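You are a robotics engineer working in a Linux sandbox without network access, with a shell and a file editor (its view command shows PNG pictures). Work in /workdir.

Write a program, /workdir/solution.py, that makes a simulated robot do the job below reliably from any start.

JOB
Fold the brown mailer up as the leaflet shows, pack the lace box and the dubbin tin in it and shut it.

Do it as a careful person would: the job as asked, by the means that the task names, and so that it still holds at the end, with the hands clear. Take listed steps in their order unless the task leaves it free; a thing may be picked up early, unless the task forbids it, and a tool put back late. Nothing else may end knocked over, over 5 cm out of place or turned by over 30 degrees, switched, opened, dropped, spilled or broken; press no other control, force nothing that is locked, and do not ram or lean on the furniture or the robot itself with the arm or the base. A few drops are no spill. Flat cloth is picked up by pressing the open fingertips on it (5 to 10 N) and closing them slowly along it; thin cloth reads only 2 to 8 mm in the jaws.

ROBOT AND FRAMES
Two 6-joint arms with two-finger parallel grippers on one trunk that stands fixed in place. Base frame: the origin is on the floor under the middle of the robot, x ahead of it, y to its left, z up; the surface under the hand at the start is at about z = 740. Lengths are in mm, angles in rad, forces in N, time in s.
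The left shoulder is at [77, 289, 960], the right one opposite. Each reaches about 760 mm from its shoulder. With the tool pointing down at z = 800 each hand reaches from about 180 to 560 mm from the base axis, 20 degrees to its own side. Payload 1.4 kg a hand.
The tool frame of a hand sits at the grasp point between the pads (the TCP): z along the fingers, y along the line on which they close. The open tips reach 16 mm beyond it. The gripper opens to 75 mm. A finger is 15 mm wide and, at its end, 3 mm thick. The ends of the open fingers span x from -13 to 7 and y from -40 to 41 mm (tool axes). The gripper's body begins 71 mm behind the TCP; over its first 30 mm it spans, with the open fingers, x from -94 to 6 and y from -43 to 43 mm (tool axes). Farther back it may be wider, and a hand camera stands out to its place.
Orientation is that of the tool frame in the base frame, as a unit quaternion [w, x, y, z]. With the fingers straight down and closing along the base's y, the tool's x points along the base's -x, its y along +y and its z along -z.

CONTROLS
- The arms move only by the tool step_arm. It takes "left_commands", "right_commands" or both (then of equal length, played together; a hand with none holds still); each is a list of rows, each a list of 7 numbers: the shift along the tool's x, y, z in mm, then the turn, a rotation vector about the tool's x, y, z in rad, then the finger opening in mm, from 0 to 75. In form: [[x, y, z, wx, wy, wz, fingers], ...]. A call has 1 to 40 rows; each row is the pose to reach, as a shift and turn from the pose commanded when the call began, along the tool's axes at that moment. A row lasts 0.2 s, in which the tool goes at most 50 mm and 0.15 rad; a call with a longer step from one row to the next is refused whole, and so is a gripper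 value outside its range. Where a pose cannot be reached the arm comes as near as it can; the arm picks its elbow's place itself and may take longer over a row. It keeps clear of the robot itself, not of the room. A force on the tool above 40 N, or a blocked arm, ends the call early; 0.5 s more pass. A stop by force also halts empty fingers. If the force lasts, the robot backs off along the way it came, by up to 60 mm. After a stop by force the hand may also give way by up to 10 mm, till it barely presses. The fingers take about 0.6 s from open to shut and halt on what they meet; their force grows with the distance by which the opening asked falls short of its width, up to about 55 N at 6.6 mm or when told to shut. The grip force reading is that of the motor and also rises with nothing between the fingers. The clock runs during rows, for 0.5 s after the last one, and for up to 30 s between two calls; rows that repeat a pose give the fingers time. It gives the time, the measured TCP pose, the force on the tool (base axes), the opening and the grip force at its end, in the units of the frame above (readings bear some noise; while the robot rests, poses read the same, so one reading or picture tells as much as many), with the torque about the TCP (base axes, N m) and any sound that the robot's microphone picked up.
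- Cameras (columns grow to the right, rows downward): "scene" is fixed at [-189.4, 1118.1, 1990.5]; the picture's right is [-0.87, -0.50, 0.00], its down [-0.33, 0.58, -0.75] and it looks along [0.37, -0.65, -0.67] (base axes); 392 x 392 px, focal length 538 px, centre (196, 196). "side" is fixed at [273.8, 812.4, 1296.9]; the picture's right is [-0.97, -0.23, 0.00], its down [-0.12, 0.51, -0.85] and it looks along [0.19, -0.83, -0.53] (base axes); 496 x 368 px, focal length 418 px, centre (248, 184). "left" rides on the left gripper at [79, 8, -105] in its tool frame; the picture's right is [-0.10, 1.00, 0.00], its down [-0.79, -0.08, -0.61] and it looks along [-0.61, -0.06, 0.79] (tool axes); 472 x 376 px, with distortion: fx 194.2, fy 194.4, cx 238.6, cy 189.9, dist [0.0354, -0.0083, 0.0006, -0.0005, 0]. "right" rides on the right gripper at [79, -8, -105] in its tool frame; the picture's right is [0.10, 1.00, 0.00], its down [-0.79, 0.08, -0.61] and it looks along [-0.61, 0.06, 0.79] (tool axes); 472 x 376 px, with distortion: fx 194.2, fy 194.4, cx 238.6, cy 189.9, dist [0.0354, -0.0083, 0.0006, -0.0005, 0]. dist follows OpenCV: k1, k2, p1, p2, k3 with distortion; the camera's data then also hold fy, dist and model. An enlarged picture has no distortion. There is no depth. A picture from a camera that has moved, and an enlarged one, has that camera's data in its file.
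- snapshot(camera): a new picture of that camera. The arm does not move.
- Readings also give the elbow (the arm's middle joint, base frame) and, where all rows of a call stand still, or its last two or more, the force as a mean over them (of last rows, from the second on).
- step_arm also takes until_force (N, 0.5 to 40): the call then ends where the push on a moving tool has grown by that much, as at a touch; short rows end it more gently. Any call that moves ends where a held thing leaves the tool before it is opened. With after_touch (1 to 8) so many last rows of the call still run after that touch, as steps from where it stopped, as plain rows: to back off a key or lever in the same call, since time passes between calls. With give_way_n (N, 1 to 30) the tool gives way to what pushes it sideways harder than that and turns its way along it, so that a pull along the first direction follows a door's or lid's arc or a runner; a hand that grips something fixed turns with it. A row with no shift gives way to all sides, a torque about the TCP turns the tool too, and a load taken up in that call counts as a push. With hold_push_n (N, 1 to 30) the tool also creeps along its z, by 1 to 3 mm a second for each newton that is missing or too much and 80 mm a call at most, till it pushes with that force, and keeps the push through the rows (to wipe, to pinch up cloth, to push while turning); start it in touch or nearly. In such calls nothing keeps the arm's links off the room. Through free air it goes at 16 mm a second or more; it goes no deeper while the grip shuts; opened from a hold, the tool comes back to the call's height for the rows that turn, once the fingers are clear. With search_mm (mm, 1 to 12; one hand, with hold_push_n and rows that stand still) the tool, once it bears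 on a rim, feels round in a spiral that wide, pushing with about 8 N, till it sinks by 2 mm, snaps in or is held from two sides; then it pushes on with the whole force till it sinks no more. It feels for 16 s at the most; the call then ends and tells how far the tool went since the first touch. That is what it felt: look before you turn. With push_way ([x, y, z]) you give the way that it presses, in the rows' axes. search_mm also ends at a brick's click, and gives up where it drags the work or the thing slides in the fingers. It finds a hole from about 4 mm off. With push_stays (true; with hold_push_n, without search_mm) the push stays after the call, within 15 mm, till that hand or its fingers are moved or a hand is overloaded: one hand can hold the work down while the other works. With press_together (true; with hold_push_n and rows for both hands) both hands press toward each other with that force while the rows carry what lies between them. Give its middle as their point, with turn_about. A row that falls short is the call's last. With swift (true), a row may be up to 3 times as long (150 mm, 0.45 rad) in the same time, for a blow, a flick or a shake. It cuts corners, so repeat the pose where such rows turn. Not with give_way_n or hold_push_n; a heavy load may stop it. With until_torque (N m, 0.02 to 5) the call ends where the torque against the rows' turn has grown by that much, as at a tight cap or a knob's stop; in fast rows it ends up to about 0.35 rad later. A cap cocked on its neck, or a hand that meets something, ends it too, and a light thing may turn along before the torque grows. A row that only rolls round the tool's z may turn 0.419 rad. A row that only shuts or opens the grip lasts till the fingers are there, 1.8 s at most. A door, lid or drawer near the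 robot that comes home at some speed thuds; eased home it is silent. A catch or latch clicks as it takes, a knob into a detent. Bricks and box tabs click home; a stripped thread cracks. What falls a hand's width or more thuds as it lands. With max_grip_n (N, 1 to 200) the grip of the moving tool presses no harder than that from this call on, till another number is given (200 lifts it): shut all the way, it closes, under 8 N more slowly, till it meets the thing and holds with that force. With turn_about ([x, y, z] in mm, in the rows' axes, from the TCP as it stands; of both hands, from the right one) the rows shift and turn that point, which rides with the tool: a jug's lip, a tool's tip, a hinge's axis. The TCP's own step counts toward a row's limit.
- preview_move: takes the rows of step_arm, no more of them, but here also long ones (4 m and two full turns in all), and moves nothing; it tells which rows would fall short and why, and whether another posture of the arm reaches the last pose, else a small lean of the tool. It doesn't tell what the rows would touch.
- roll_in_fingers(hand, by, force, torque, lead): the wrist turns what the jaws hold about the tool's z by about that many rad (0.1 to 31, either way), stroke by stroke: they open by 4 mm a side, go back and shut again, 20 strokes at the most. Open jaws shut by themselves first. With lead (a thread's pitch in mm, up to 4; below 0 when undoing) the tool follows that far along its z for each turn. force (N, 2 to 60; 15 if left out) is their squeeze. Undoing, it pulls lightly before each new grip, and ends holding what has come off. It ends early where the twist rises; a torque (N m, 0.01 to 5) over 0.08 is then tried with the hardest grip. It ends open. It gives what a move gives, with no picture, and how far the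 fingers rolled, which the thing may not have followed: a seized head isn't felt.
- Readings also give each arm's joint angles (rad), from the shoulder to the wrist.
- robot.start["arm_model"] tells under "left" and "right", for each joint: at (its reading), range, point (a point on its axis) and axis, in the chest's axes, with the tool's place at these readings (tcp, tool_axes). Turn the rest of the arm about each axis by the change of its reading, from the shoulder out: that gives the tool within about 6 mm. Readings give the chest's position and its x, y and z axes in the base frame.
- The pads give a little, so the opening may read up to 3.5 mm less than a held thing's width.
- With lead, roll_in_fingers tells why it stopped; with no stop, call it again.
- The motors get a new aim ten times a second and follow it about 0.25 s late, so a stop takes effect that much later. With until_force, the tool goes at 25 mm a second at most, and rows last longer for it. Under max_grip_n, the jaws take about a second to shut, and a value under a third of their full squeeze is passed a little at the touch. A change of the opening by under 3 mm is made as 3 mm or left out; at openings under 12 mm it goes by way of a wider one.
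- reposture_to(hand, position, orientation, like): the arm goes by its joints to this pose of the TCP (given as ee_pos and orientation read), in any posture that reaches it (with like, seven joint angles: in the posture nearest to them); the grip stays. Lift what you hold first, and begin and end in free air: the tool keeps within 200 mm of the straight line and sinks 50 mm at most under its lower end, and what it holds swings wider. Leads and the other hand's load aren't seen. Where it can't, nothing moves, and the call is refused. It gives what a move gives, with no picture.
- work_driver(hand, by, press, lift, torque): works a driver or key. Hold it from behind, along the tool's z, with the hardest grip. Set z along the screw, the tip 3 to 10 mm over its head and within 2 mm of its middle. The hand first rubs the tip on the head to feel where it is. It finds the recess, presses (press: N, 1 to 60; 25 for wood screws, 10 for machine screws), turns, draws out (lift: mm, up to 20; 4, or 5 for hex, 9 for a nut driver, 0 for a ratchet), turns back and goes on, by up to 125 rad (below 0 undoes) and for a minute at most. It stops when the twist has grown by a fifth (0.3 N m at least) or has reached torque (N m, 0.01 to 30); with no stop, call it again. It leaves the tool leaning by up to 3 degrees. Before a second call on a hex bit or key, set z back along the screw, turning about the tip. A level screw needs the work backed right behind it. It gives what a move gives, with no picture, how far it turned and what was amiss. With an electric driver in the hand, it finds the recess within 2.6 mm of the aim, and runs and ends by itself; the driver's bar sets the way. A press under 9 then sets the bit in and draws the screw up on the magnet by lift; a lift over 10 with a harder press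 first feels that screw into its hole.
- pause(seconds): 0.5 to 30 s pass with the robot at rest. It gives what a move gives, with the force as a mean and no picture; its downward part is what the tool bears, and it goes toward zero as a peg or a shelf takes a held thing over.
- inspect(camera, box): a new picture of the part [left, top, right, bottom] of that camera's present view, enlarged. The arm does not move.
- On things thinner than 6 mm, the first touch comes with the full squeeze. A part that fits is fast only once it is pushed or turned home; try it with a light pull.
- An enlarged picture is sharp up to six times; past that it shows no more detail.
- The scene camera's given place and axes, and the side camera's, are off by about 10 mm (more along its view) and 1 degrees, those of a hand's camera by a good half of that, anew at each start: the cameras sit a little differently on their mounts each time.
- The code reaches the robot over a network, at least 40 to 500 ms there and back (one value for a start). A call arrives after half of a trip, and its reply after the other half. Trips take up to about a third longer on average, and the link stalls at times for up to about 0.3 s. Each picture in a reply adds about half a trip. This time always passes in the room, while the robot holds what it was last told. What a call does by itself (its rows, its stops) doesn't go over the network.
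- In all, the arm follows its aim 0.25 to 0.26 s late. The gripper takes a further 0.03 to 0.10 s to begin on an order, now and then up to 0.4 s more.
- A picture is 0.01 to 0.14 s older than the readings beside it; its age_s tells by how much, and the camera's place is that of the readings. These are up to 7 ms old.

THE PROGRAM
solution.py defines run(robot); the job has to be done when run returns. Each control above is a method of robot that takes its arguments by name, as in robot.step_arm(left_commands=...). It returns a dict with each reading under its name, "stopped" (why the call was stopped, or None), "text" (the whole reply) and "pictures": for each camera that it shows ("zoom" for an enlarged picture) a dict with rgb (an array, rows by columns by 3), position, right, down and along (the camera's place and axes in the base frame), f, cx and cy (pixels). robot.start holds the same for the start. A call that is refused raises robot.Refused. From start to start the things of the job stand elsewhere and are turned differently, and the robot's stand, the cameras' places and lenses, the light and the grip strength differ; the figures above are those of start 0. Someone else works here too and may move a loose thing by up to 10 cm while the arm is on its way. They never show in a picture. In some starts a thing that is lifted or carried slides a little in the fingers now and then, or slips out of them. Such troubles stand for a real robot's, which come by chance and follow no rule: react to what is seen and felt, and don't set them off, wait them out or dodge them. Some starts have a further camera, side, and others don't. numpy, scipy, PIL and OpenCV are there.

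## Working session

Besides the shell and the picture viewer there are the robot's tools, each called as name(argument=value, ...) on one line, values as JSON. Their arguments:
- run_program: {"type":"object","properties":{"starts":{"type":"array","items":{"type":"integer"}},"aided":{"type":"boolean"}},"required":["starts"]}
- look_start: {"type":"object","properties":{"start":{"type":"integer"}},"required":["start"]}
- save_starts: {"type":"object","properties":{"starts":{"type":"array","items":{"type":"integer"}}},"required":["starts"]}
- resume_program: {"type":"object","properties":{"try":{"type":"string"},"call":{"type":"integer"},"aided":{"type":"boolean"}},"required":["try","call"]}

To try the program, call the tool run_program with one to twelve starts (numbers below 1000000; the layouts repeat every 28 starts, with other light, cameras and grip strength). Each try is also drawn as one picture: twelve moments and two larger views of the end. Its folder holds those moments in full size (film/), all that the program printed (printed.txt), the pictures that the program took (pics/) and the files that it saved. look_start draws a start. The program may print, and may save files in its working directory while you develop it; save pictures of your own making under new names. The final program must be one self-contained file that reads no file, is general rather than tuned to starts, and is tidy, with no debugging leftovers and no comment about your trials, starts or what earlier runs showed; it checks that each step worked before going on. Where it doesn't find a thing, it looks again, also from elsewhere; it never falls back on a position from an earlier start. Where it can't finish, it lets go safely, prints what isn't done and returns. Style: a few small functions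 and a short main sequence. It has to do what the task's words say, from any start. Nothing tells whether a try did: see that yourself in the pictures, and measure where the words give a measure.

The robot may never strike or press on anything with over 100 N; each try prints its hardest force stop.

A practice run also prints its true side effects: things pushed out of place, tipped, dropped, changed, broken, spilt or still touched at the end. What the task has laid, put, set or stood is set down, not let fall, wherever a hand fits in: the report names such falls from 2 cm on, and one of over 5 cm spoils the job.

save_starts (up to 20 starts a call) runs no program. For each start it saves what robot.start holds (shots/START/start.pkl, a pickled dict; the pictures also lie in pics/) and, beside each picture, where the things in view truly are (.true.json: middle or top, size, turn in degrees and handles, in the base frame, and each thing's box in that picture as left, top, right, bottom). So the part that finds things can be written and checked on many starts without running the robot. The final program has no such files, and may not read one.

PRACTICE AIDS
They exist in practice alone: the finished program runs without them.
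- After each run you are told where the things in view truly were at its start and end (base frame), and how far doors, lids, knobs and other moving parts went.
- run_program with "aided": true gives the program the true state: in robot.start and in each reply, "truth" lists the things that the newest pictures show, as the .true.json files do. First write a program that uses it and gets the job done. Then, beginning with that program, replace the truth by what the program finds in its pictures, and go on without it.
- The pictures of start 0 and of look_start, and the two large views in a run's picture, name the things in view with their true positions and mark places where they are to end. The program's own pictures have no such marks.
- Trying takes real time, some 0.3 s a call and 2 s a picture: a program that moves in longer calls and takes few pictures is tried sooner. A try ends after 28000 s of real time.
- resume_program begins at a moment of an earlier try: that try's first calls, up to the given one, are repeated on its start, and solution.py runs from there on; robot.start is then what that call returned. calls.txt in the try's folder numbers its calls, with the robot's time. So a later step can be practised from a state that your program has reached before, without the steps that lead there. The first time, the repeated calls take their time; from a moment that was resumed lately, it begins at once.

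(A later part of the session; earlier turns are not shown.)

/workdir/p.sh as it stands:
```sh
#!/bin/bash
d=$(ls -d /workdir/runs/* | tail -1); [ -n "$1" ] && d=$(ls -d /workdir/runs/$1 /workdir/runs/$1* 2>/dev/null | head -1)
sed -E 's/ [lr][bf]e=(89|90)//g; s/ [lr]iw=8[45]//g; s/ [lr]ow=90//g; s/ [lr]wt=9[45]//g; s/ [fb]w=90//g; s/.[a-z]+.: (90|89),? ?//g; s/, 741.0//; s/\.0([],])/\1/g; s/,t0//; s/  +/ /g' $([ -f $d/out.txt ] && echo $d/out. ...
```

```bash
cd /workdir; ./p.sh | sed -E 's/ (lbe|lfe|rlw)=[0-9]+//g' | cut -c1-170
```

```text
 survey [370.8 18.7] -90.5 [('lid', -45), ('right outer', 45)] 0.02 #416 M[373, 8],-92 rbe=84 rfe=86 riw=65 row=47 rwt=39
nudge #428 [ 72.5 -58.6 45.9] F [ 0.3 1.2 -0.9] g0 M[373, 8],-92 bw=86 l=-40 rbe=84 rfe=86 riw=65 row=47 rwt=39
nudged #429 [171.4 -89. 109.7] F [-1.1 -0. -1.7] g0 M[373, 8],-92 bw=86 l=-40 rbe=84 rfe=86 riw=65 row=47 rwt=39
nudge #431 [122.3 105. 124.5] F [-0.4 -3.4 -0.5] g0 M[373, 7],-92 bw=92 l=-24 rbe=88 rfe=86 riw=65 rwt=39
nudged #432 [189.3 136.2 134.2] F [ 0.9 -0.3 -0.6] g0 M[373, 7],-92 l=-32 rbe=87 rfe=86 riw=65 row=47
bear #435 [86.4 -9.1 73.7] F [-1.4 1. -0.7] g36 M[373, 7],-92 bw=89 fw=89 riw=65 row=89 rwt=39
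bear #436 [ 85.6 -10.3 60.5] F [-1.2 0.8 -3.2] g36 M[373, 7],-92 bw=89 fw=89 riw=72 row=88 rwt=48
bear #437 [85.7 -9.3 57.4] F [-3.9 -0.5 -9.3] g37 M[373, 7],-92 bw=89 fw=89 riw=72 row=87 rwt=69
bear #438 [ 85. -10.4 56.5] F [ -4.1 0.8 -17.8] g38 M[373, 7],-92 bw=89 fw=89 riw=68 row=87 rwt=74
bear #439 [ 84.6 -11.4 56.2] F [ -7.6 2.6 -24.3] g39 M[373, 7],-92 bw=89 fw=89 riw=61 row=87 rwt=79
jaw 80 75 lag[-7.3 5.2 10.7] #443 [ 82. -12.2 72.1] F [-0.2 0.5 0.9] g40 M[373, 7],-92 bw=89 fw=89 rbe=88 rfe=88 riw=65 row=77 rwt=44
jaw 76 66 lag[-7.3 5.2 10.7] #444 [ 77.2 -11.7 65. ] F [-1.3 1.4 -1.3] g40 M[373, 7],-92 bw=89 fw=89 riw=65 row=81 rwt=44
jaw 73 58 lag[-7.3 5.2 10.7] #445 [ 73.2 -10.5 59.3] F [-1.1 0.9 -2.2] g40 M[373, 7],-92 bw=89 fw=89 riw=67 row=86 rwt=45
jaw 71 51 lag[-8.8 5.4 9.7] #447 [71.5 -8.5 51.6] F [-2.8 -0.4 -1.8] g35 M[373, 7],-92 bw=89 fw=89 riw=75 rwt=52
jaw 71 43 lag[-8.8 5.4 9.7] #448 [71.9 -8.9 43.6] F [-2.7 0.4 -0.4] g34 M[373, 7],-92 bw=89 fw=89 riw=80 rwt=56
jaw 73 34 lag[-9.6 4.3 5.4] #451 [72.6 -9.2 35.1] F [-2.7 -0. -1.7] g29 M[373, 7],-92 bw=89 fw=89 riw=88 rwt=61
jaw 72 26 lag[-4.4 1.7 0.5] #454 [69.2 -8.3 27. ] F [-0.1 -0.1 -1.3] g33 M[373, 7],-91 bw=89 fw=89 riw=89 row=87 rwt=61
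jaw 70 19 lag[ 2.1 -2.4 -0.9] #457 [66.9 -8. 19.3] F [ 0.7 -1.1 -0.1] g36 M[373, 7],-91 bw=89 fw=89 riw=92 row=88 rwt=61
pinched #458 [98.3 -7.8 17.8] F [-0.9 -1.7 6.7] g8 M[373, 7],-92 bw=89 fw=89 riw=113 rwt=67
grip 200 #459 [96.2 -7.7 18.9] F [ -0.4 0.3 -21.4] g8 M[373, 7],-92 bw=89 fw=89 riw=113 rwt=67
grip 26 #460 [96.9 -8.3 18.5] F [ -1. -0. -19.7] g9 M[373, 7],-92 bw=89 fw=89 riw=113 rwt=67
grip 19 #461 [97.2 -7.5 18.2] F [ 0.1 0.2 -18.9] g9 M[373, 7],-92 bw=89 fw=89 riw=111 rwt=69
grip 13 #462 [97. -8.7 16. ] F [ 0.1 -1. -14.5] g9 M[373, 7],-92 bw=89 fw=89 riw=110 rwt=70
press 0 #467 [75.1 0.3 62.7] F [-0.2 -0.2 -2.6] g0 M[373, 7],-92 bw=89 fw=89 l=-33 rbe=86 rfe=87 riw=74 row=50 rwt=46
press 10 #468 [73.9 0.5 63.1] F [ -0. 0.8 -10.8] g0 M[373, 7],-92 bw=89 fw=89 l=-33 rbe=86 rfe=87 riw=77 row=50 rwt=43
press 20 #469 [74.6 0.9 63. ] F [ 1.5 -0.4 -16.9] g0 M[373, 7],-92 bw=89 fw=89 l=-33 rbe=88 rfe=88 riw=82 row=51 rwt=38
press 25 #470 [74.4 -0.1 62.6] F [ 2.2 -2. -19.3] g0 M[373, 7],-92 bw=89 fw=89 l=-33 row=51 rwt=37
press 29 #471 [74.3 0.1 62.4] F [ 2.3 -2.8 -24.2] g0 M[373, 7],-92 bw=89 fw=89 l=-33 rbe=91 rfe=91 row=52 rwt=36
press 33 #472 [74.9 -2.3 59. ] F [ 5.2 -1. -24.4] g0 M[373, 7],-92 bw=89 fw=89 l=-33 rbe=91 rfe=91 row=52 rwt=35
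press 37 #473 [75.3 -1.7 58.6] F [ 2.6 -3.6 -26.6] g0 M[373, 7],-92 bw=89 fw=89 l=-33 rbe=91 rfe=91 riw=86 row=52 rwt=34
met True 0
 survey [370.1 17. ] -90.8 [('lid', -35)] 0.01 #479 M[373, 7],-92 rbe=86 rfe=86 riw=68 row=48 rwt=42
 shows right outer [-1531 1264 579]
end #479 M[373, 7],-92 rbe=86 rfe=86 riw=68 row=48 rwt=42
END lac[355, -463, 748],180 inM[470.3 -1.6 5. ] dub[392, 447, 749],167,t0 inM[-440.4 3.6 6. ]
```

```bash
cd /workdir; for s in 3 8 9 15 16 17 21 22 24 26 27; do echo "$s: $(./p.sh 065_start$s | sed -n '/== lock_sides/,/== crease_lid/p' | grep -E '^grip|heard|^press|^side [0-9]' | sed -E 's/^grip ([0-9]+).*F \[.* (-?[0-9.]+) *\].*/g\1(\2)/; s/^press ([0-9]+).*/p\1/; s/.*heard:? ?(.*)/<\1>/; s/^side.*/|/' | tr '\n' ' ')"; done; sed -n '/^def catch_side/,/^def press_home/p' src/g_fold.py
```

```text
3: g200(3) g26(3) <click, click> g19(3) p0 p10 p20 p25 | g200(3) g26(3) <click, click> g19(3) p0 p10 p20 | 
8: g200(-8) g26(-8) <click, click> g19(-8) p0 p10 p20 p25 | g200(-7) g26(-7) <click, click> g19(-7) p0 p10 p20 p25 | 
9: g200(12) g26(12) <click, click> g19(12) p0 p10 p20 p25 | g200(11) g26(11) <click, click> g19(11) p0 p10 p20 p25 | 
15: g200(-15) g26(-15) <click, click> g19(-15) p0 p10 p20 p25 | g200(-15) g26(-15) <click, click> g19(-14) p0 p10 p20 p25 | 
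16: g200(-16) <click, click> g26(-16) p0 p10 p20 p25 | g200(-14) g26(-14) <click, click> g19(-14) p0 p10 p20 p25 | 
17: g200(-9) <click, click> g26(-9) p0 p10 p20 p25 | g200(-9) g26(-9) <click, click> g19(-9) p0 p10 p20 p25 | 
21: g200(2) g26(2) g19(2) <click, click> g13(2) p0 p10 p20 p25 | g200(6) g26(6) g19(6) <click, click> g13(6) p0 p10 p20 p25 | 
22: g200(-5) g26(-5) g19(-5) g13(-5) p0 <click, click> p10 p20 p25 | g200(-4) g26(-4) g19(-4) <click, click> g13(-4) p0 p10 p20 p25 | 
24: g200(-16) g26(-16) g19(-16) <click, click> g13(-16) p0 p10 p20 p25 | g200(-15) g26(-15) g19(-15) <click, click> g13(-15) p0 p10 p20 | 
26: g200(11) g26(11) <click, click> g19(11) p0 p10 p20 p25 | g200(11) g26(11) g19(11) <click, click> g13(11) p0 p10 p20 p25 | 
27: g200(5) g26(5) g19(5) <click, click> g13(5) p0 p10 p20 p25 | g200(1) g26(1) g19(1) g13(1) p0 <click, click> p10 p20 | 
def catch_side(bench, h):
    """The open jaws go round a side flap that is curled already: one finger stands it up, the other bears on its top crease."""
    way = [bench.spot(h, (x, -10, z), (52, 20), pad=37.5) for x, z in ((205, 50), (195, 2), (148, 2), (140, 20), (124, 36), (106, 44))]
    bench.travel({h: way[0]}, {h: 75})
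    bench.move({h: way[1:]}, step=10)
    for z, newtons in ((76, 0), (64, 4), (60, 12), (58, 20), (57, 26), (57, 31)):
        bench.move({h: bench.spot(h, (84, -10, z), (62, 15), (0, 0, -newtons), -18)}, {h: 36}, step=5, rest=3)
        note(bench, 'bear', h, -18)  #dev
        if norm(bench.push(h)) > 22:
            break
    bench.move({h: bench.spot(h, (84, -10, 74), (55, 18), pad=-18)}, step=8)


def roll_side(bench, h):
    """Rolls the inner wall over the ears with the open jaws and seats it; tells whether the jaws met it."""
    clicks = bench.clicks + 2
    rolled = straddle(bench, h, ((80, 75, 40, 40, 4), (76, 66, 40, 40, 5), (73, 58, 40, 40, 4), (71, 51, 37, 37, 4),
                                 (71, 43, 28, 34, 4), (73, 34, 15, 30, 3), (72, 26, 6, 33, 1), (70, 19, 0, 36, 0)))
    seated = rolled and seat_tabs(bench, h, clicks)
    bench.rise({h: 70})
    if seated:
        press_home(bench, h, clicks)
    bench.move({h: bench.spot(h, (200, -10, 130), (30, 12))})
    return seated or not rolled


def seat_tabs(bench, h, clicks):
    """Pinches the rolled wall upright, then eases the grip while pushing down, so that the pads stroke its tabs into their slots."""
    tilt = (0, 20)
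    bench.move({h: [bench.spot(h, (95, -10, z), tilt) for z in (19, 22)]}, {h: 0}, step=3, rest=6)
    log(bench, 'pinched', h)  #dev
    pinched = bench.gap(h) > 5
    for grip in (200, 26, 19, 13) * pinched:
        bench.move({h: bench.spot(h, (95, -10, 21), tilt, (0, 0, -22))}, step=3, rest=3, max_grip_n=grip)
        log(bench, f'grip {grip}', h)  #dev
        if bench.clicks >= clicks:
            break
    bench.move({h: bench.spot(h, bench.where(h), tilt)}, step=5)
    bench.move({}, {h: 30}, rest=3, max_grip_n=200)
    return pinched


def press_home(bench, h, clicks):
```

```bash
cd /workdir; wc -l src/*.py; cat b.sh fin.sh p.sh
```

```text
   80 src/a_geom.py
  218 src/b_arm.py
  166 src/c_vis.py
   37 src/d_card.py
  100 src/dev.py
  173 src/e_see.py
  270 src/f_bench.py
  216 src/g_fold.py
  117 src/h_lid.py
  153 src/i_pack.py
  130 src/w_main.py
    5 src/x_all.py
   27 src/x_probe.py
   17 src/x_res.py
 1709 total
#!/bin/bash
cd /workdir; cat src/[a-w]_*.py src/dev.py $(for a in "$@"; do echo src/$a.py; done) > solution.py; python3 -m py_compile solution.py
#!/bin/bash
cd /workdir; python3 - <<'P'
import glob, re
s = '\n\n\n'.join(open(f).read().strip('\n') for f in sorted(glob.glob('src/[a-w]_*.py')))
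s = '\n'.join(l for l in s.split('\n') if not l.endswith('#dev')) + '\n'
open('solution.py', 'w').write(s)
P
python3 -m py_compile solution.py; grep -nE '\b(log|note|things)\(|#dev|open\(' solution.py; grep -c 'print(' solution.py; python3 -m pyflakes solution.py 2>/dev/null; wc solution.py
#!/bin/bash
d=$(ls -d /workdir/runs/* | tail -1); [ -n "$1" ] && d=$(ls -d /workdir/runs/$1 /workdir/runs/$1* 2>/dev/null | head -1)
sed -E 's/ [lr][bf]e=(89|90)//g; s/ [lr]iw=8[45]//g; s/ [lr]ow=90//g; s/ [lr]wt=9[45]//g; s/ [fb]w=90//g; s/.[a-z]+.: (90|89),? ?//g; s/, 741.0//; s/\.0([],])/\1/g; s/,t0//; s/  +/ /g' $([ -f $d/out.txt ] && echo $d/out.txt || echo $d/printed.txt) | cut -c1-200
```

```bash
cd /workdir; cat src/g_fold.py; cat src/x_res.py; cat src/w_main.py
```

```text
# ---------------------------------------------------------------- folding

AXIS = -CARD / 2


def sweep(bench, h, arc, hinge=59, y=0, tilt=(53,), step=12, rest=0):
    """Leads the shut fingertips round a crease; the arc lists radius, angle and the crease's moment in N mm."""
    path = []
    for r, angle, moment in arc:
        p, up = polar((hinge, AXIS), r, angle, np.interp(angle, [0, 30, 100, 140], [0, 4.5, 4.5, 1]), y)
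        path.append(bench.spot(h, p, tilt, up * moment / r))
    bench.move({h: path}, step=step, rest=rest)


def overfold(bench, h, first, y):
    """Folds a wall far past upright, so that it springs back to about upright; tells whether the wall was felt."""
    sweep(bench, h, [(51, angle, 260) for angle in np.linspace(first, 130, 8)], y=y)
    for k in range(16):
        sweep(bench, h, [(52, min(136 + 3.5 * k, 160), 300 + 70 * k)], y=y, step=3)
        x, _, z = bench.where(h)
        if np.degrees(np.arctan2(z - AXIS, x - 59)) > 152.5 or norm(bench.push(h)) > 32:
            break
    felt = norm(bench.push(h)) > 5
    bench.robot.pause(seconds=8)
    note(bench, f'overfold {k}', h)  #dev
    sweep(bench, h, [(49, angle, 0) for angle in (150, 125, 100, 80, 65)], y=y, step=20)
    bench.move({h: [bench.spot(h, (170, y, 35), (50,)), bench.spot(h, (230, y, 60), (40,)), bench.spot(h, (240, y, 120), (30,))]})
    return felt


def crease_ends(bench, lid, front):
    """Lifts the front wall and the tuck off the table; lid and front are the hands on those sides."""
    bench.travel({front: bench.spot(front, (200, -30, 130), (15,))})
    bench.hold(lid, (30, -20), (40,), 26, brace=6)
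    raise_flap(bench, front, 'front', 59, 121.7, -30)
    bench.rise({lid: 80})
    bench.travel({lid: bench.spot(lid, (300, -30, 130), (15,))})
    bench.hold(front, (-152, -10), (48,), 26, 70, 6)
    raise_flap(bench, lid, 'tuck', 236.4, 293.5, 0)
    bench.rise({front: 80})


def fold_back(bench, h):
    """The fingertips go under the tuck and raise lid and back wall as one; then they fold the wall alone,
    while the holding hand turns the lid back and out of the way."""
    o, tilt = OTHER[h], (14,)
    bench.hold(o, (28, 0), tilt, 20, 70)
    bench.travel({h: bench.spot(h, (305, 0, 40), (53,))}, {h: 0})
    bench.move({h: bench.spot(h, (303, 0, -2), (53,))}, step=12)
    sweep(bench, h, [(224, 0, 0), (218, 8, 0), (210, 15, 100), (200, 25, 200), (192, 35, 260)] +
          [(187, angle, 260) for angle in np.linspace(47, 108, 6)], rest=12)
    log(bench, 'pass 1', h)  #dev
    sweep(bench, h, [(190, angle, 0) for angle in (90, 72, 55, 40)], step=25)
    bench.move({h: [bench.spot(h, p, (53,)) for p in ((220, 0, 90), (170, 0, 20), (115, 0, 16))]}, step=20)
    log(bench, 'under', h)  #dev
    felt = overfold(bench, h, 40, 0)
    bench.move({o: [bench.spot(o, p, tilt) for p in ((28, 0, 3), (35, 0, 50), (160, 0, 110))]})
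    return felt


def fold_front(bench, h):
    """The other hand comes over the lid and pins the floor; this one folds the front wall."""
    o, tilt = OTHER[h], (0, np.interp(bench.M[0, 3], (325, 360), (8, 20)))
    bench.travel({o: bench.spot(o, (240, -20, 250), (0, 30)), h: bench.spot(h, (220, -25, 110), (45,))})
    bench.move({o: [bench.spot(o, (10, -20, 250), (0, 30)), bench.spot(o, (10, -10, 60), tilt)]})
    bench.hold(o, (26, -10), tilt, 20, 30)
    log(bench, 'held', o)  #dev
    bench.travel({h: bench.spot(h, (140, -25, 45), (53,))}, {h: 0})
    bench.move({h: [bench.spot(h, p, (53,)) for p in ((132, -25, -2), (112, -25, -1))]}, step=12)
    felt = overfold(bench, h, 22, -25)
    bench.move({o: [bench.spot(o, p, tilt) for p in ((26, -10, 3), (10, -10, 40), (0, -10, 110))]})
    return felt


def square_up(bench):
    """Takes the front wall between the fingers and brings the mailer to the middle, with its lid away from the robot."""
    def grip(y, z):
        return bench.M @ hand(h, (30, y, z), np.interp(bench.M[0, 3], (330, 365), (2, 15)), 0, 90)

    goal = on_table([376, 0, -90])
    for _ in tries(4, 'the mailer could not be set square in front of the robot'):
        if (abs(untwist(inv(goal) @ bench.M))[[0, 1, 5]] < [20, 11, 3.5]).all():
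            return
        h, o = bench.lid_hand, OTHER[bench.lid_hand]
        bench.travel({h: grip(-70, 100), o: bench.spot(o, (300, -30, 160), (20,))}, {h: 45})
        bench.move({h: [grip(-70, 50), grip(-61, 38)]}, step=15, rest=1)
        bench.move({}, {h: 0}, rest=6, max_grip_n=25)
        log(bench, 'pinched', h)  #dev
        held = inv(bench.M) @ bench.arms[h].target()
        bench.move({h: [above(between(bench.M, goal, t), 1) @ held for t in np.linspace(.1, 1, 10)]}, turn=.1, rest=2)
        bench.M = goal
        bench.move({}, {h: 45}, rest=2, max_grip_n=200)
        bench.rise({h: 80})
        bench.survey({'back': 6, 'lid': 6, 'front': 6} if 'left outer' not in bench.angles else {'lid': 6})


@contextmanager
def pinned(bench, h, p=(20, -6), lean=18, brace=6):
    """One hand pins the floor meanwhile; its body also keeps the lid from coming forward."""
    square_up(bench)
    bench.hold(h, p, (lean, 15), 23, 130, brace)
    yield
    x, y, _ = bench.where(h)
    bench.move({h: [bench.spot(h, p, (10, 15)) for p in ((x, y, 3), (x, -15, 40), (x, -30, 135), (x, -50, 170), (200, -40, 170))]})


EAR_WAY = [(175, 114, 25), (126, 111, 14), (138, 82, 11), (138, 60, 11), (130, 42, 16), (118, 30, 21), (102, 24, 23), (84, 24, 20), (68, 28, 18), (57, 36, 18)]
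EAR_TILTS = {-1: [(50, 0, 90)] + [(50, 12, 90)] * 5 + [(50, 5, 90), (48, -3, 86), (46, -9, 80), (45, -12, 78)],
             1: [(54, 6, 35)] * 6 + [(54, 10, 45), (52, 13, 62), (50, 16, 82), (50, 17, 95)]}


def fold_ears(bench, h):
    """One fingertip leads each ear round its crease and far past square, so that it springs back to about square.
    It pushes low and rises as it goes, which keeps the ear from rubbing on the side flap."""
    for s, tilts in EAR_TILTS.items():
        way = [bench.spot(h, (x, s * y, z), tilt, (0, s * (x < 60), 0)) for (x, y, z), tilt in zip(EAR_WAY, tilts)]
        bench.travel({h: bench.spot(h, (190, s * 104, 70), tilts[0])}, {h: 0})
        bench.move({h: way[:5]}, step=12)
        log(bench, f'{s} ear half', h)  #dev
        bench.move({h: way[5:]}, step=12, rest=20)
        note(bench, f'{s} ear', h)  #dev
        bench.move({h: [bench.spot(h, (x, s * y, z), tilts[-2]) for x, y, z in ((76, 29, 25), (104, 30, 45), (130, 25, 85), (180, 10, 120))]}, step=15)
        log(bench, f'{s} ear off', h)  #dev


def square_walls(bench, h):
    """Nudges the front wall and, by a wing of the lid, the back wall until their ears stand on the floor."""
    for way, tilt in (([(170, -90, 110), (72, -88, 48), (72, -59, 46), (72, -88, 48), (170, -90, 110)], (50, 12, 90)),
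                      ([(190, 150, 115), (122, 155, 92), (122, 122, 116), (122, 100, 122), (122, 135, 122), (190, 135, 135)], (50, 15, 0))):
        bench.travel({h: bench.spot(h, way[0], tilt)}, {h: 0})
        bench.move({h: [bench.spot(h, p, tilt) for p in way[1:-2]]}, step=12)
        log(bench, 'nudge', h)  #dev
        bench.move({h: [bench.spot(h, p, tilt) for p in way[-2:]]}, step=12)
        note(bench, 'nudged', h)  #dev


def straddle(bench, h, stages):
    """Leads the inner fingertip through places (x, z, lean, gap, push down) by a side wall, making up for the arm's softness."""
    lag = np.zeros(3)
    for x, z, lean, gap, down in stages:
        goal = np.array([x, -10, z])
        for _ in range(3):
            bench.move({h: bench.spot(h, goal + lag, (lean, 20), (0, 0, -down), -gap / 2)}, {h: gap}, step=8, turn=.08)
            miss = goal - bench.where(h, -bench.gap(h) / 2)
            if norm(miss[::2]) < 2 or norm(bench.push(h)) > 12:
                break
            lag = np.clip(lag + .7 * miss, -12, 12)
        log(bench, f'jaw {x} {z} lag{lag}', h, -gap / 2)  #dev
        if norm(bench.push(h)) > 20:
            return False
    return True


def raise_side(bench, h):
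    """The fingertips go under the flat side flap and stand it up against the ears; the jaws open round its top."""
    tilt = (50, 20)
    bench.travel({h: bench.spot(h, (250, -10, 45), tilt)}, {h: 0})
    bench.move({h: bench.spot(h, (242, -10, -2), tilt)}, step=12)
    sweep(bench, h, [(108, angle, 100) for angle in (1, 12, 25, 40, 55)] + [(98, 68, 100)], 98.3, -10, tilt)
    bench.move({h: bench.spot(h, (126, -10, 88), (44, 20), pad=-20)}, {h: 40}, step=12)
    note(bench, 'side up', h, -20)  #dev
    straddle(bench, h, ((100, 85, 40, 40, 0), (88, 82, 40, 40, 1)))


def catch_side(bench, h):
    """The open jaws go round a side flap that is curled already: one finger stands it up, the other bears on its top crease."""
    way = [bench.spot(h, (x, -10, z), (52, 20), pad=37.5) for x, z in ((205, 50), (195, 2), (148, 2), (140, 20), (124, 36), (106, 44))]
    bench.travel({h: way[0]}, {h: 75})
    bench.move({h: way[1:]}, step=10)
    for z, newtons in ((76, 0), (64, 4), (60, 12), (58, 20), (57, 26), (57, 31)):
        bench.move({h: bench.spot(h, (84, -10, z), (62, 15), (0, 0, -newtons), -18)}, {h: 36}, step=5, rest=3)
        note(bench, 'bear', h, -18)  #dev
        if norm(bench.push(h)) > 22:
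            break
    bench.move({h: bench.spot(h, (84, -10, 74), (55, 18), pad=-18)}, step=8)


def roll_side(bench, h):
    """Rolls the inner wall over the ears with the open jaws and seats it; tells whether the jaws met it."""
    clicks = bench.clicks + 2
    rolled = straddle(bench, h, ((80, 75, 40, 40, 4), (76, 66, 40, 40, 5), (73, 58, 40, 40, 4), (71, 51, 37, 37, 4),
                                 (71, 43, 28, 34, 4), (73, 34, 15, 30, 3), (72, 26, 6, 33, 1), (70, 19, 0, 36, 0)))
    seated = rolled and seat_tabs(bench, h, clicks)
    bench.rise({h: 70})
    if seated:
        press_home(bench, h, clicks)
    bench.move({h: bench.spot(h, (200, -10, 130), (30, 12))})
    return seated or not rolled


def seat_tabs(bench, h, clicks):
    """Pinches the rolled wall upright, then eases the grip while pushing down, so that the pads stroke its tabs into their slots."""
    tilt = (0, 20)
    bench.move({h: [bench.spot(h, (95, -10, z), tilt) for z in (19, 22)]}, {h: 0}, step=3, rest=6)
    log(bench, 'pinched', h)  #dev
    pinched = bench.gap(h) > 5
    for grip in (200, 26, 19, 13) * pinched:
        bench.move({h: bench.spot(h, (95, -10, 21), tilt, (0, 0, -22))}, step=3, rest=3, max_grip_n=grip)
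        log(bench, f'grip {grip}', h)  #dev
        if bench.clicks >= clicks:
            break
    bench.move({h: bench.spot(h, bench.where(h), tilt)}, step=5)
    bench.move({}, {h: 30}, rest=3, max_grip_n=200)
    return pinched


def press_home(bench, h, clicks):
    """Presses on the rolled wall's top until it is level and so many clicks have been heard."""
    tilt = (50, 12)
    bench.move({h: bench.spot(h, (76, 0, 82), tilt)}, {h: 0})
    for n in (0, 10, 20, 25, 29, 33, 37):
        bench.move({h: bench.spot(h, (76, 0, 61), tilt, (n / 5, 0, -n))}, step=3, rest=1)
        log(bench, f'press {n}', h)  #dev
        if -bench.push(h)[2] > (15 if bench.clicks >= clicks else 28):
            break
    bench.move({h: [bench.spot(h, p, tilt) for p in ((76, 0, 64), (76, 0, 80), (150, 0, 120))]}, step=12)
def again_sides(b):
    h = 'right'; parts = [f'{h} {part}' for part in ('outer', 'top', 'inner')]
    b.angles.update(zip(parts, (50, 40, 65))); b.survey({'lid': 6, parts[0]: 20})
    with pinned(b, OTHER[h]):
        square_walls(b, h); catch_side(b, h); print('met', roll_side(b, h), b.clicks)
    b.angles.update(zip(parts, (90, 90, 90))); b.survey({'lid': 6}); b.shows(parts[0], 30, 50, 70)
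    note(b, 'end')
CASES = [('065_start0', 413, again_sides), ('065_start17', 658, shut)]
def main(robot, G):
    for run, n, fn in CASES:
        d = pickle.load(open(f'/workdir/runs/{run}/log.pkl', 'rb'))
        ts = [e['r']['time'] for e in d['log'] if e['n'] <= n and 'time' in e['r']]
        if abs(ts[-1] - robot.start.get('time', 0)) < 60:
            b, M = resume(robot, G, run, n)
            if fn is shut: b.angles.update(lid=56, tuck=67)
            fn(b); print('END', things(b)); return
    print('no case', robot.start.get('time'))


# ---------------------------------------------------------------- the job

def make_room(bench):
    """laying the flat mailer out"""
    find_blank(bench)
    take_bearings(bench)
    for item in (LACE_BOX, TIN):
        clear_away(bench, item)
    find_blank(bench)
    lay_out(bench)
    take_bearings(bench)


def raise_front_and_back(bench):
    """raising the front and back walls"""
    h = bench.lid_hand
    for _ in tries(4, 'the back wall does not stay up'):
        if bench.angles.get('back', 0) < 15:
            crease_ends(bench, h, OTHER[h])
        if fold_back(bench, h):
            bench.angles.update({'back': 80, 'lid': -30, 'left back ear': -28, 'right back ear': -28})
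        bench.survey({'back': 15, 'lid': 15, 'front': 6}, 260)
        if bench.angles['back'] > 62 and bench.angles['lid'] < -10:
            break
    for _ in tries(4, 'the front wall does not stay up'):
        if fold_front(bench, OTHER[h]):
            bench.angles.update({'front': 90, 'left front ear': -38, 'right front ear': -38})
        bench.measure(SIDE, {'front': 20, 'back': 6, 'lid': 6})
        if bench.angles['front'] > 70:
            break
        bench.rise({h: 140})


def turn_ears_in(bench):
    """turning the ears in"""
    for h in SIDE:
        ears = [h + ' front ear', h + ' back ear']
        for _ in tries(3, f'the {h} ears do not stay in'):
            with pinned(bench, OTHER[h]):
                fold_ears(bench, h)
            bench.angles.update(dict.fromkeys(ears, 88))
            bench.survey({'front': 6, 'back': 6, 'lid': 6})
            if all(bench.shows(ear, -30, 0, 30) for ear in ears):
                break


def lock_sides(bench):
    """rolling and locking the side walls"""
    for h in ('right', 'left'):
        parts, before, curled = [f'{h} {part}' for part in ('outer', 'top', 'inner')], bench.clicks, False
        for k in tries(5, f'the {h} wall does not lock'):
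            with pinned(bench, OTHER[h]):
                if not curled:
                    raise_flap(bench, h, h + ' inner', 165, 229, -16)
                if k > 0 or h == 'right':
                    square_walls(bench, h)
                (catch_side if curled else raise_side)(bench, h)
                curled = roll_side(bench, h) or curled
                log(bench, f'side {bench.clicks - before} clicks', h)  #dev
            shape = (90, 90, 90) if bench.clicks > before else (50, 40, 65) if curled else (0, 0, 8)
            bench.angles.update(zip(parts, shape), front=90, back=89, lid=OPEN)
            bench.survey({'lid': 6, parts[0]: 20} if bench.clicks == before else {'lid': 6})
            if bench.clicks >= before + 2 and bench.shows(parts[0], 30, 50, 70):
                break


def crease_lid(bench):
    """folding the lid's wings and tuck"""
    for h, name, crease, rest, rivals in (('left', 'left wing', crease_wing, 92, (0, 10)), ('right', 'right wing', crease_wing, 92, (0, 10)),
                                          ('right', 'tuck', crease_tuck, 57, (10, 25, 35))):
        for _ in tries(4, f'the {name} does not stay folded'):
            with pinned(bench, OTHER[h], (15, -2), 10, 0):
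                creased = crease(bench, h)
            bench.angles[name] = rest
            bench.survey({'lid': 6, 'tuck': 6})
            if bench.shows(name, *rivals) and creased:
                break


def pack_lace_box(bench):
    """packing the lace box"""
    pack(bench, LACE_BOX)


def pack_tin(bench):
    """packing the dubbin tin"""
    pack(bench, TIN)


def shut(bench):
    """shutting the lid"""
    for _ in tries(4, 'the lid does not stay shut'):
        pin_wall(bench, 'left')
        if 35 < bench.angles['lid'] < 70:
            raise_lid(bench, 'right')
        if bench.angles['lid'] < 70:
            lower_lid(bench, 'right')
        tuck_in(bench, 'right')
        bench.move({'left': [bench.spot('left', p, (50, 5)) for p in ((95, -5, 63), (110, -5, 110))]})
        bench.angles.update(lid=70, tuck=80)
        bench.survey({'lid': 25, 'tuck': 11})
        if bench.angles['lid'] > 84:
            return


STEPS = [make_room, raise_front_and_back, turn_ears_in, lock_sides, crease_lid, pack_lace_box, pack_tin, shut]


def stand_clear(bench):
    """Sets down what a hand still carries, lets go and lifts both hands off the work."""
    for h, arm in bench.arms.items():
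        with suppress(Failed, bench.robot.Refused):
            if arm.gap == 0 and bench.gap(h) > 12:
                bench.move({h: above(bench.at(h), TABLE - bench.at(h)[2, 3])}, step=5, until_force=8)
            bench.move({h: bench.at(h)}, {h: min(bench.gap(h) + 14, 75)}, rest=3, max_grip_n=200)
            bench.rise({h: max(TABLE + 130 - bench.at(h)[2, 3], 20)})


def run(robot):
    bench = Bench(robot)
    for k, step in enumerate(STEPS):
        try:
            step(bench)
        except Exception as trouble:
            stand_clear(bench)
            print(f'Stopped: {trouble}. Not done: {", ".join(left.__doc__ for left in STEPS[k:])}.')
            return
    print('The mailer is folded, packed and shut.')
```

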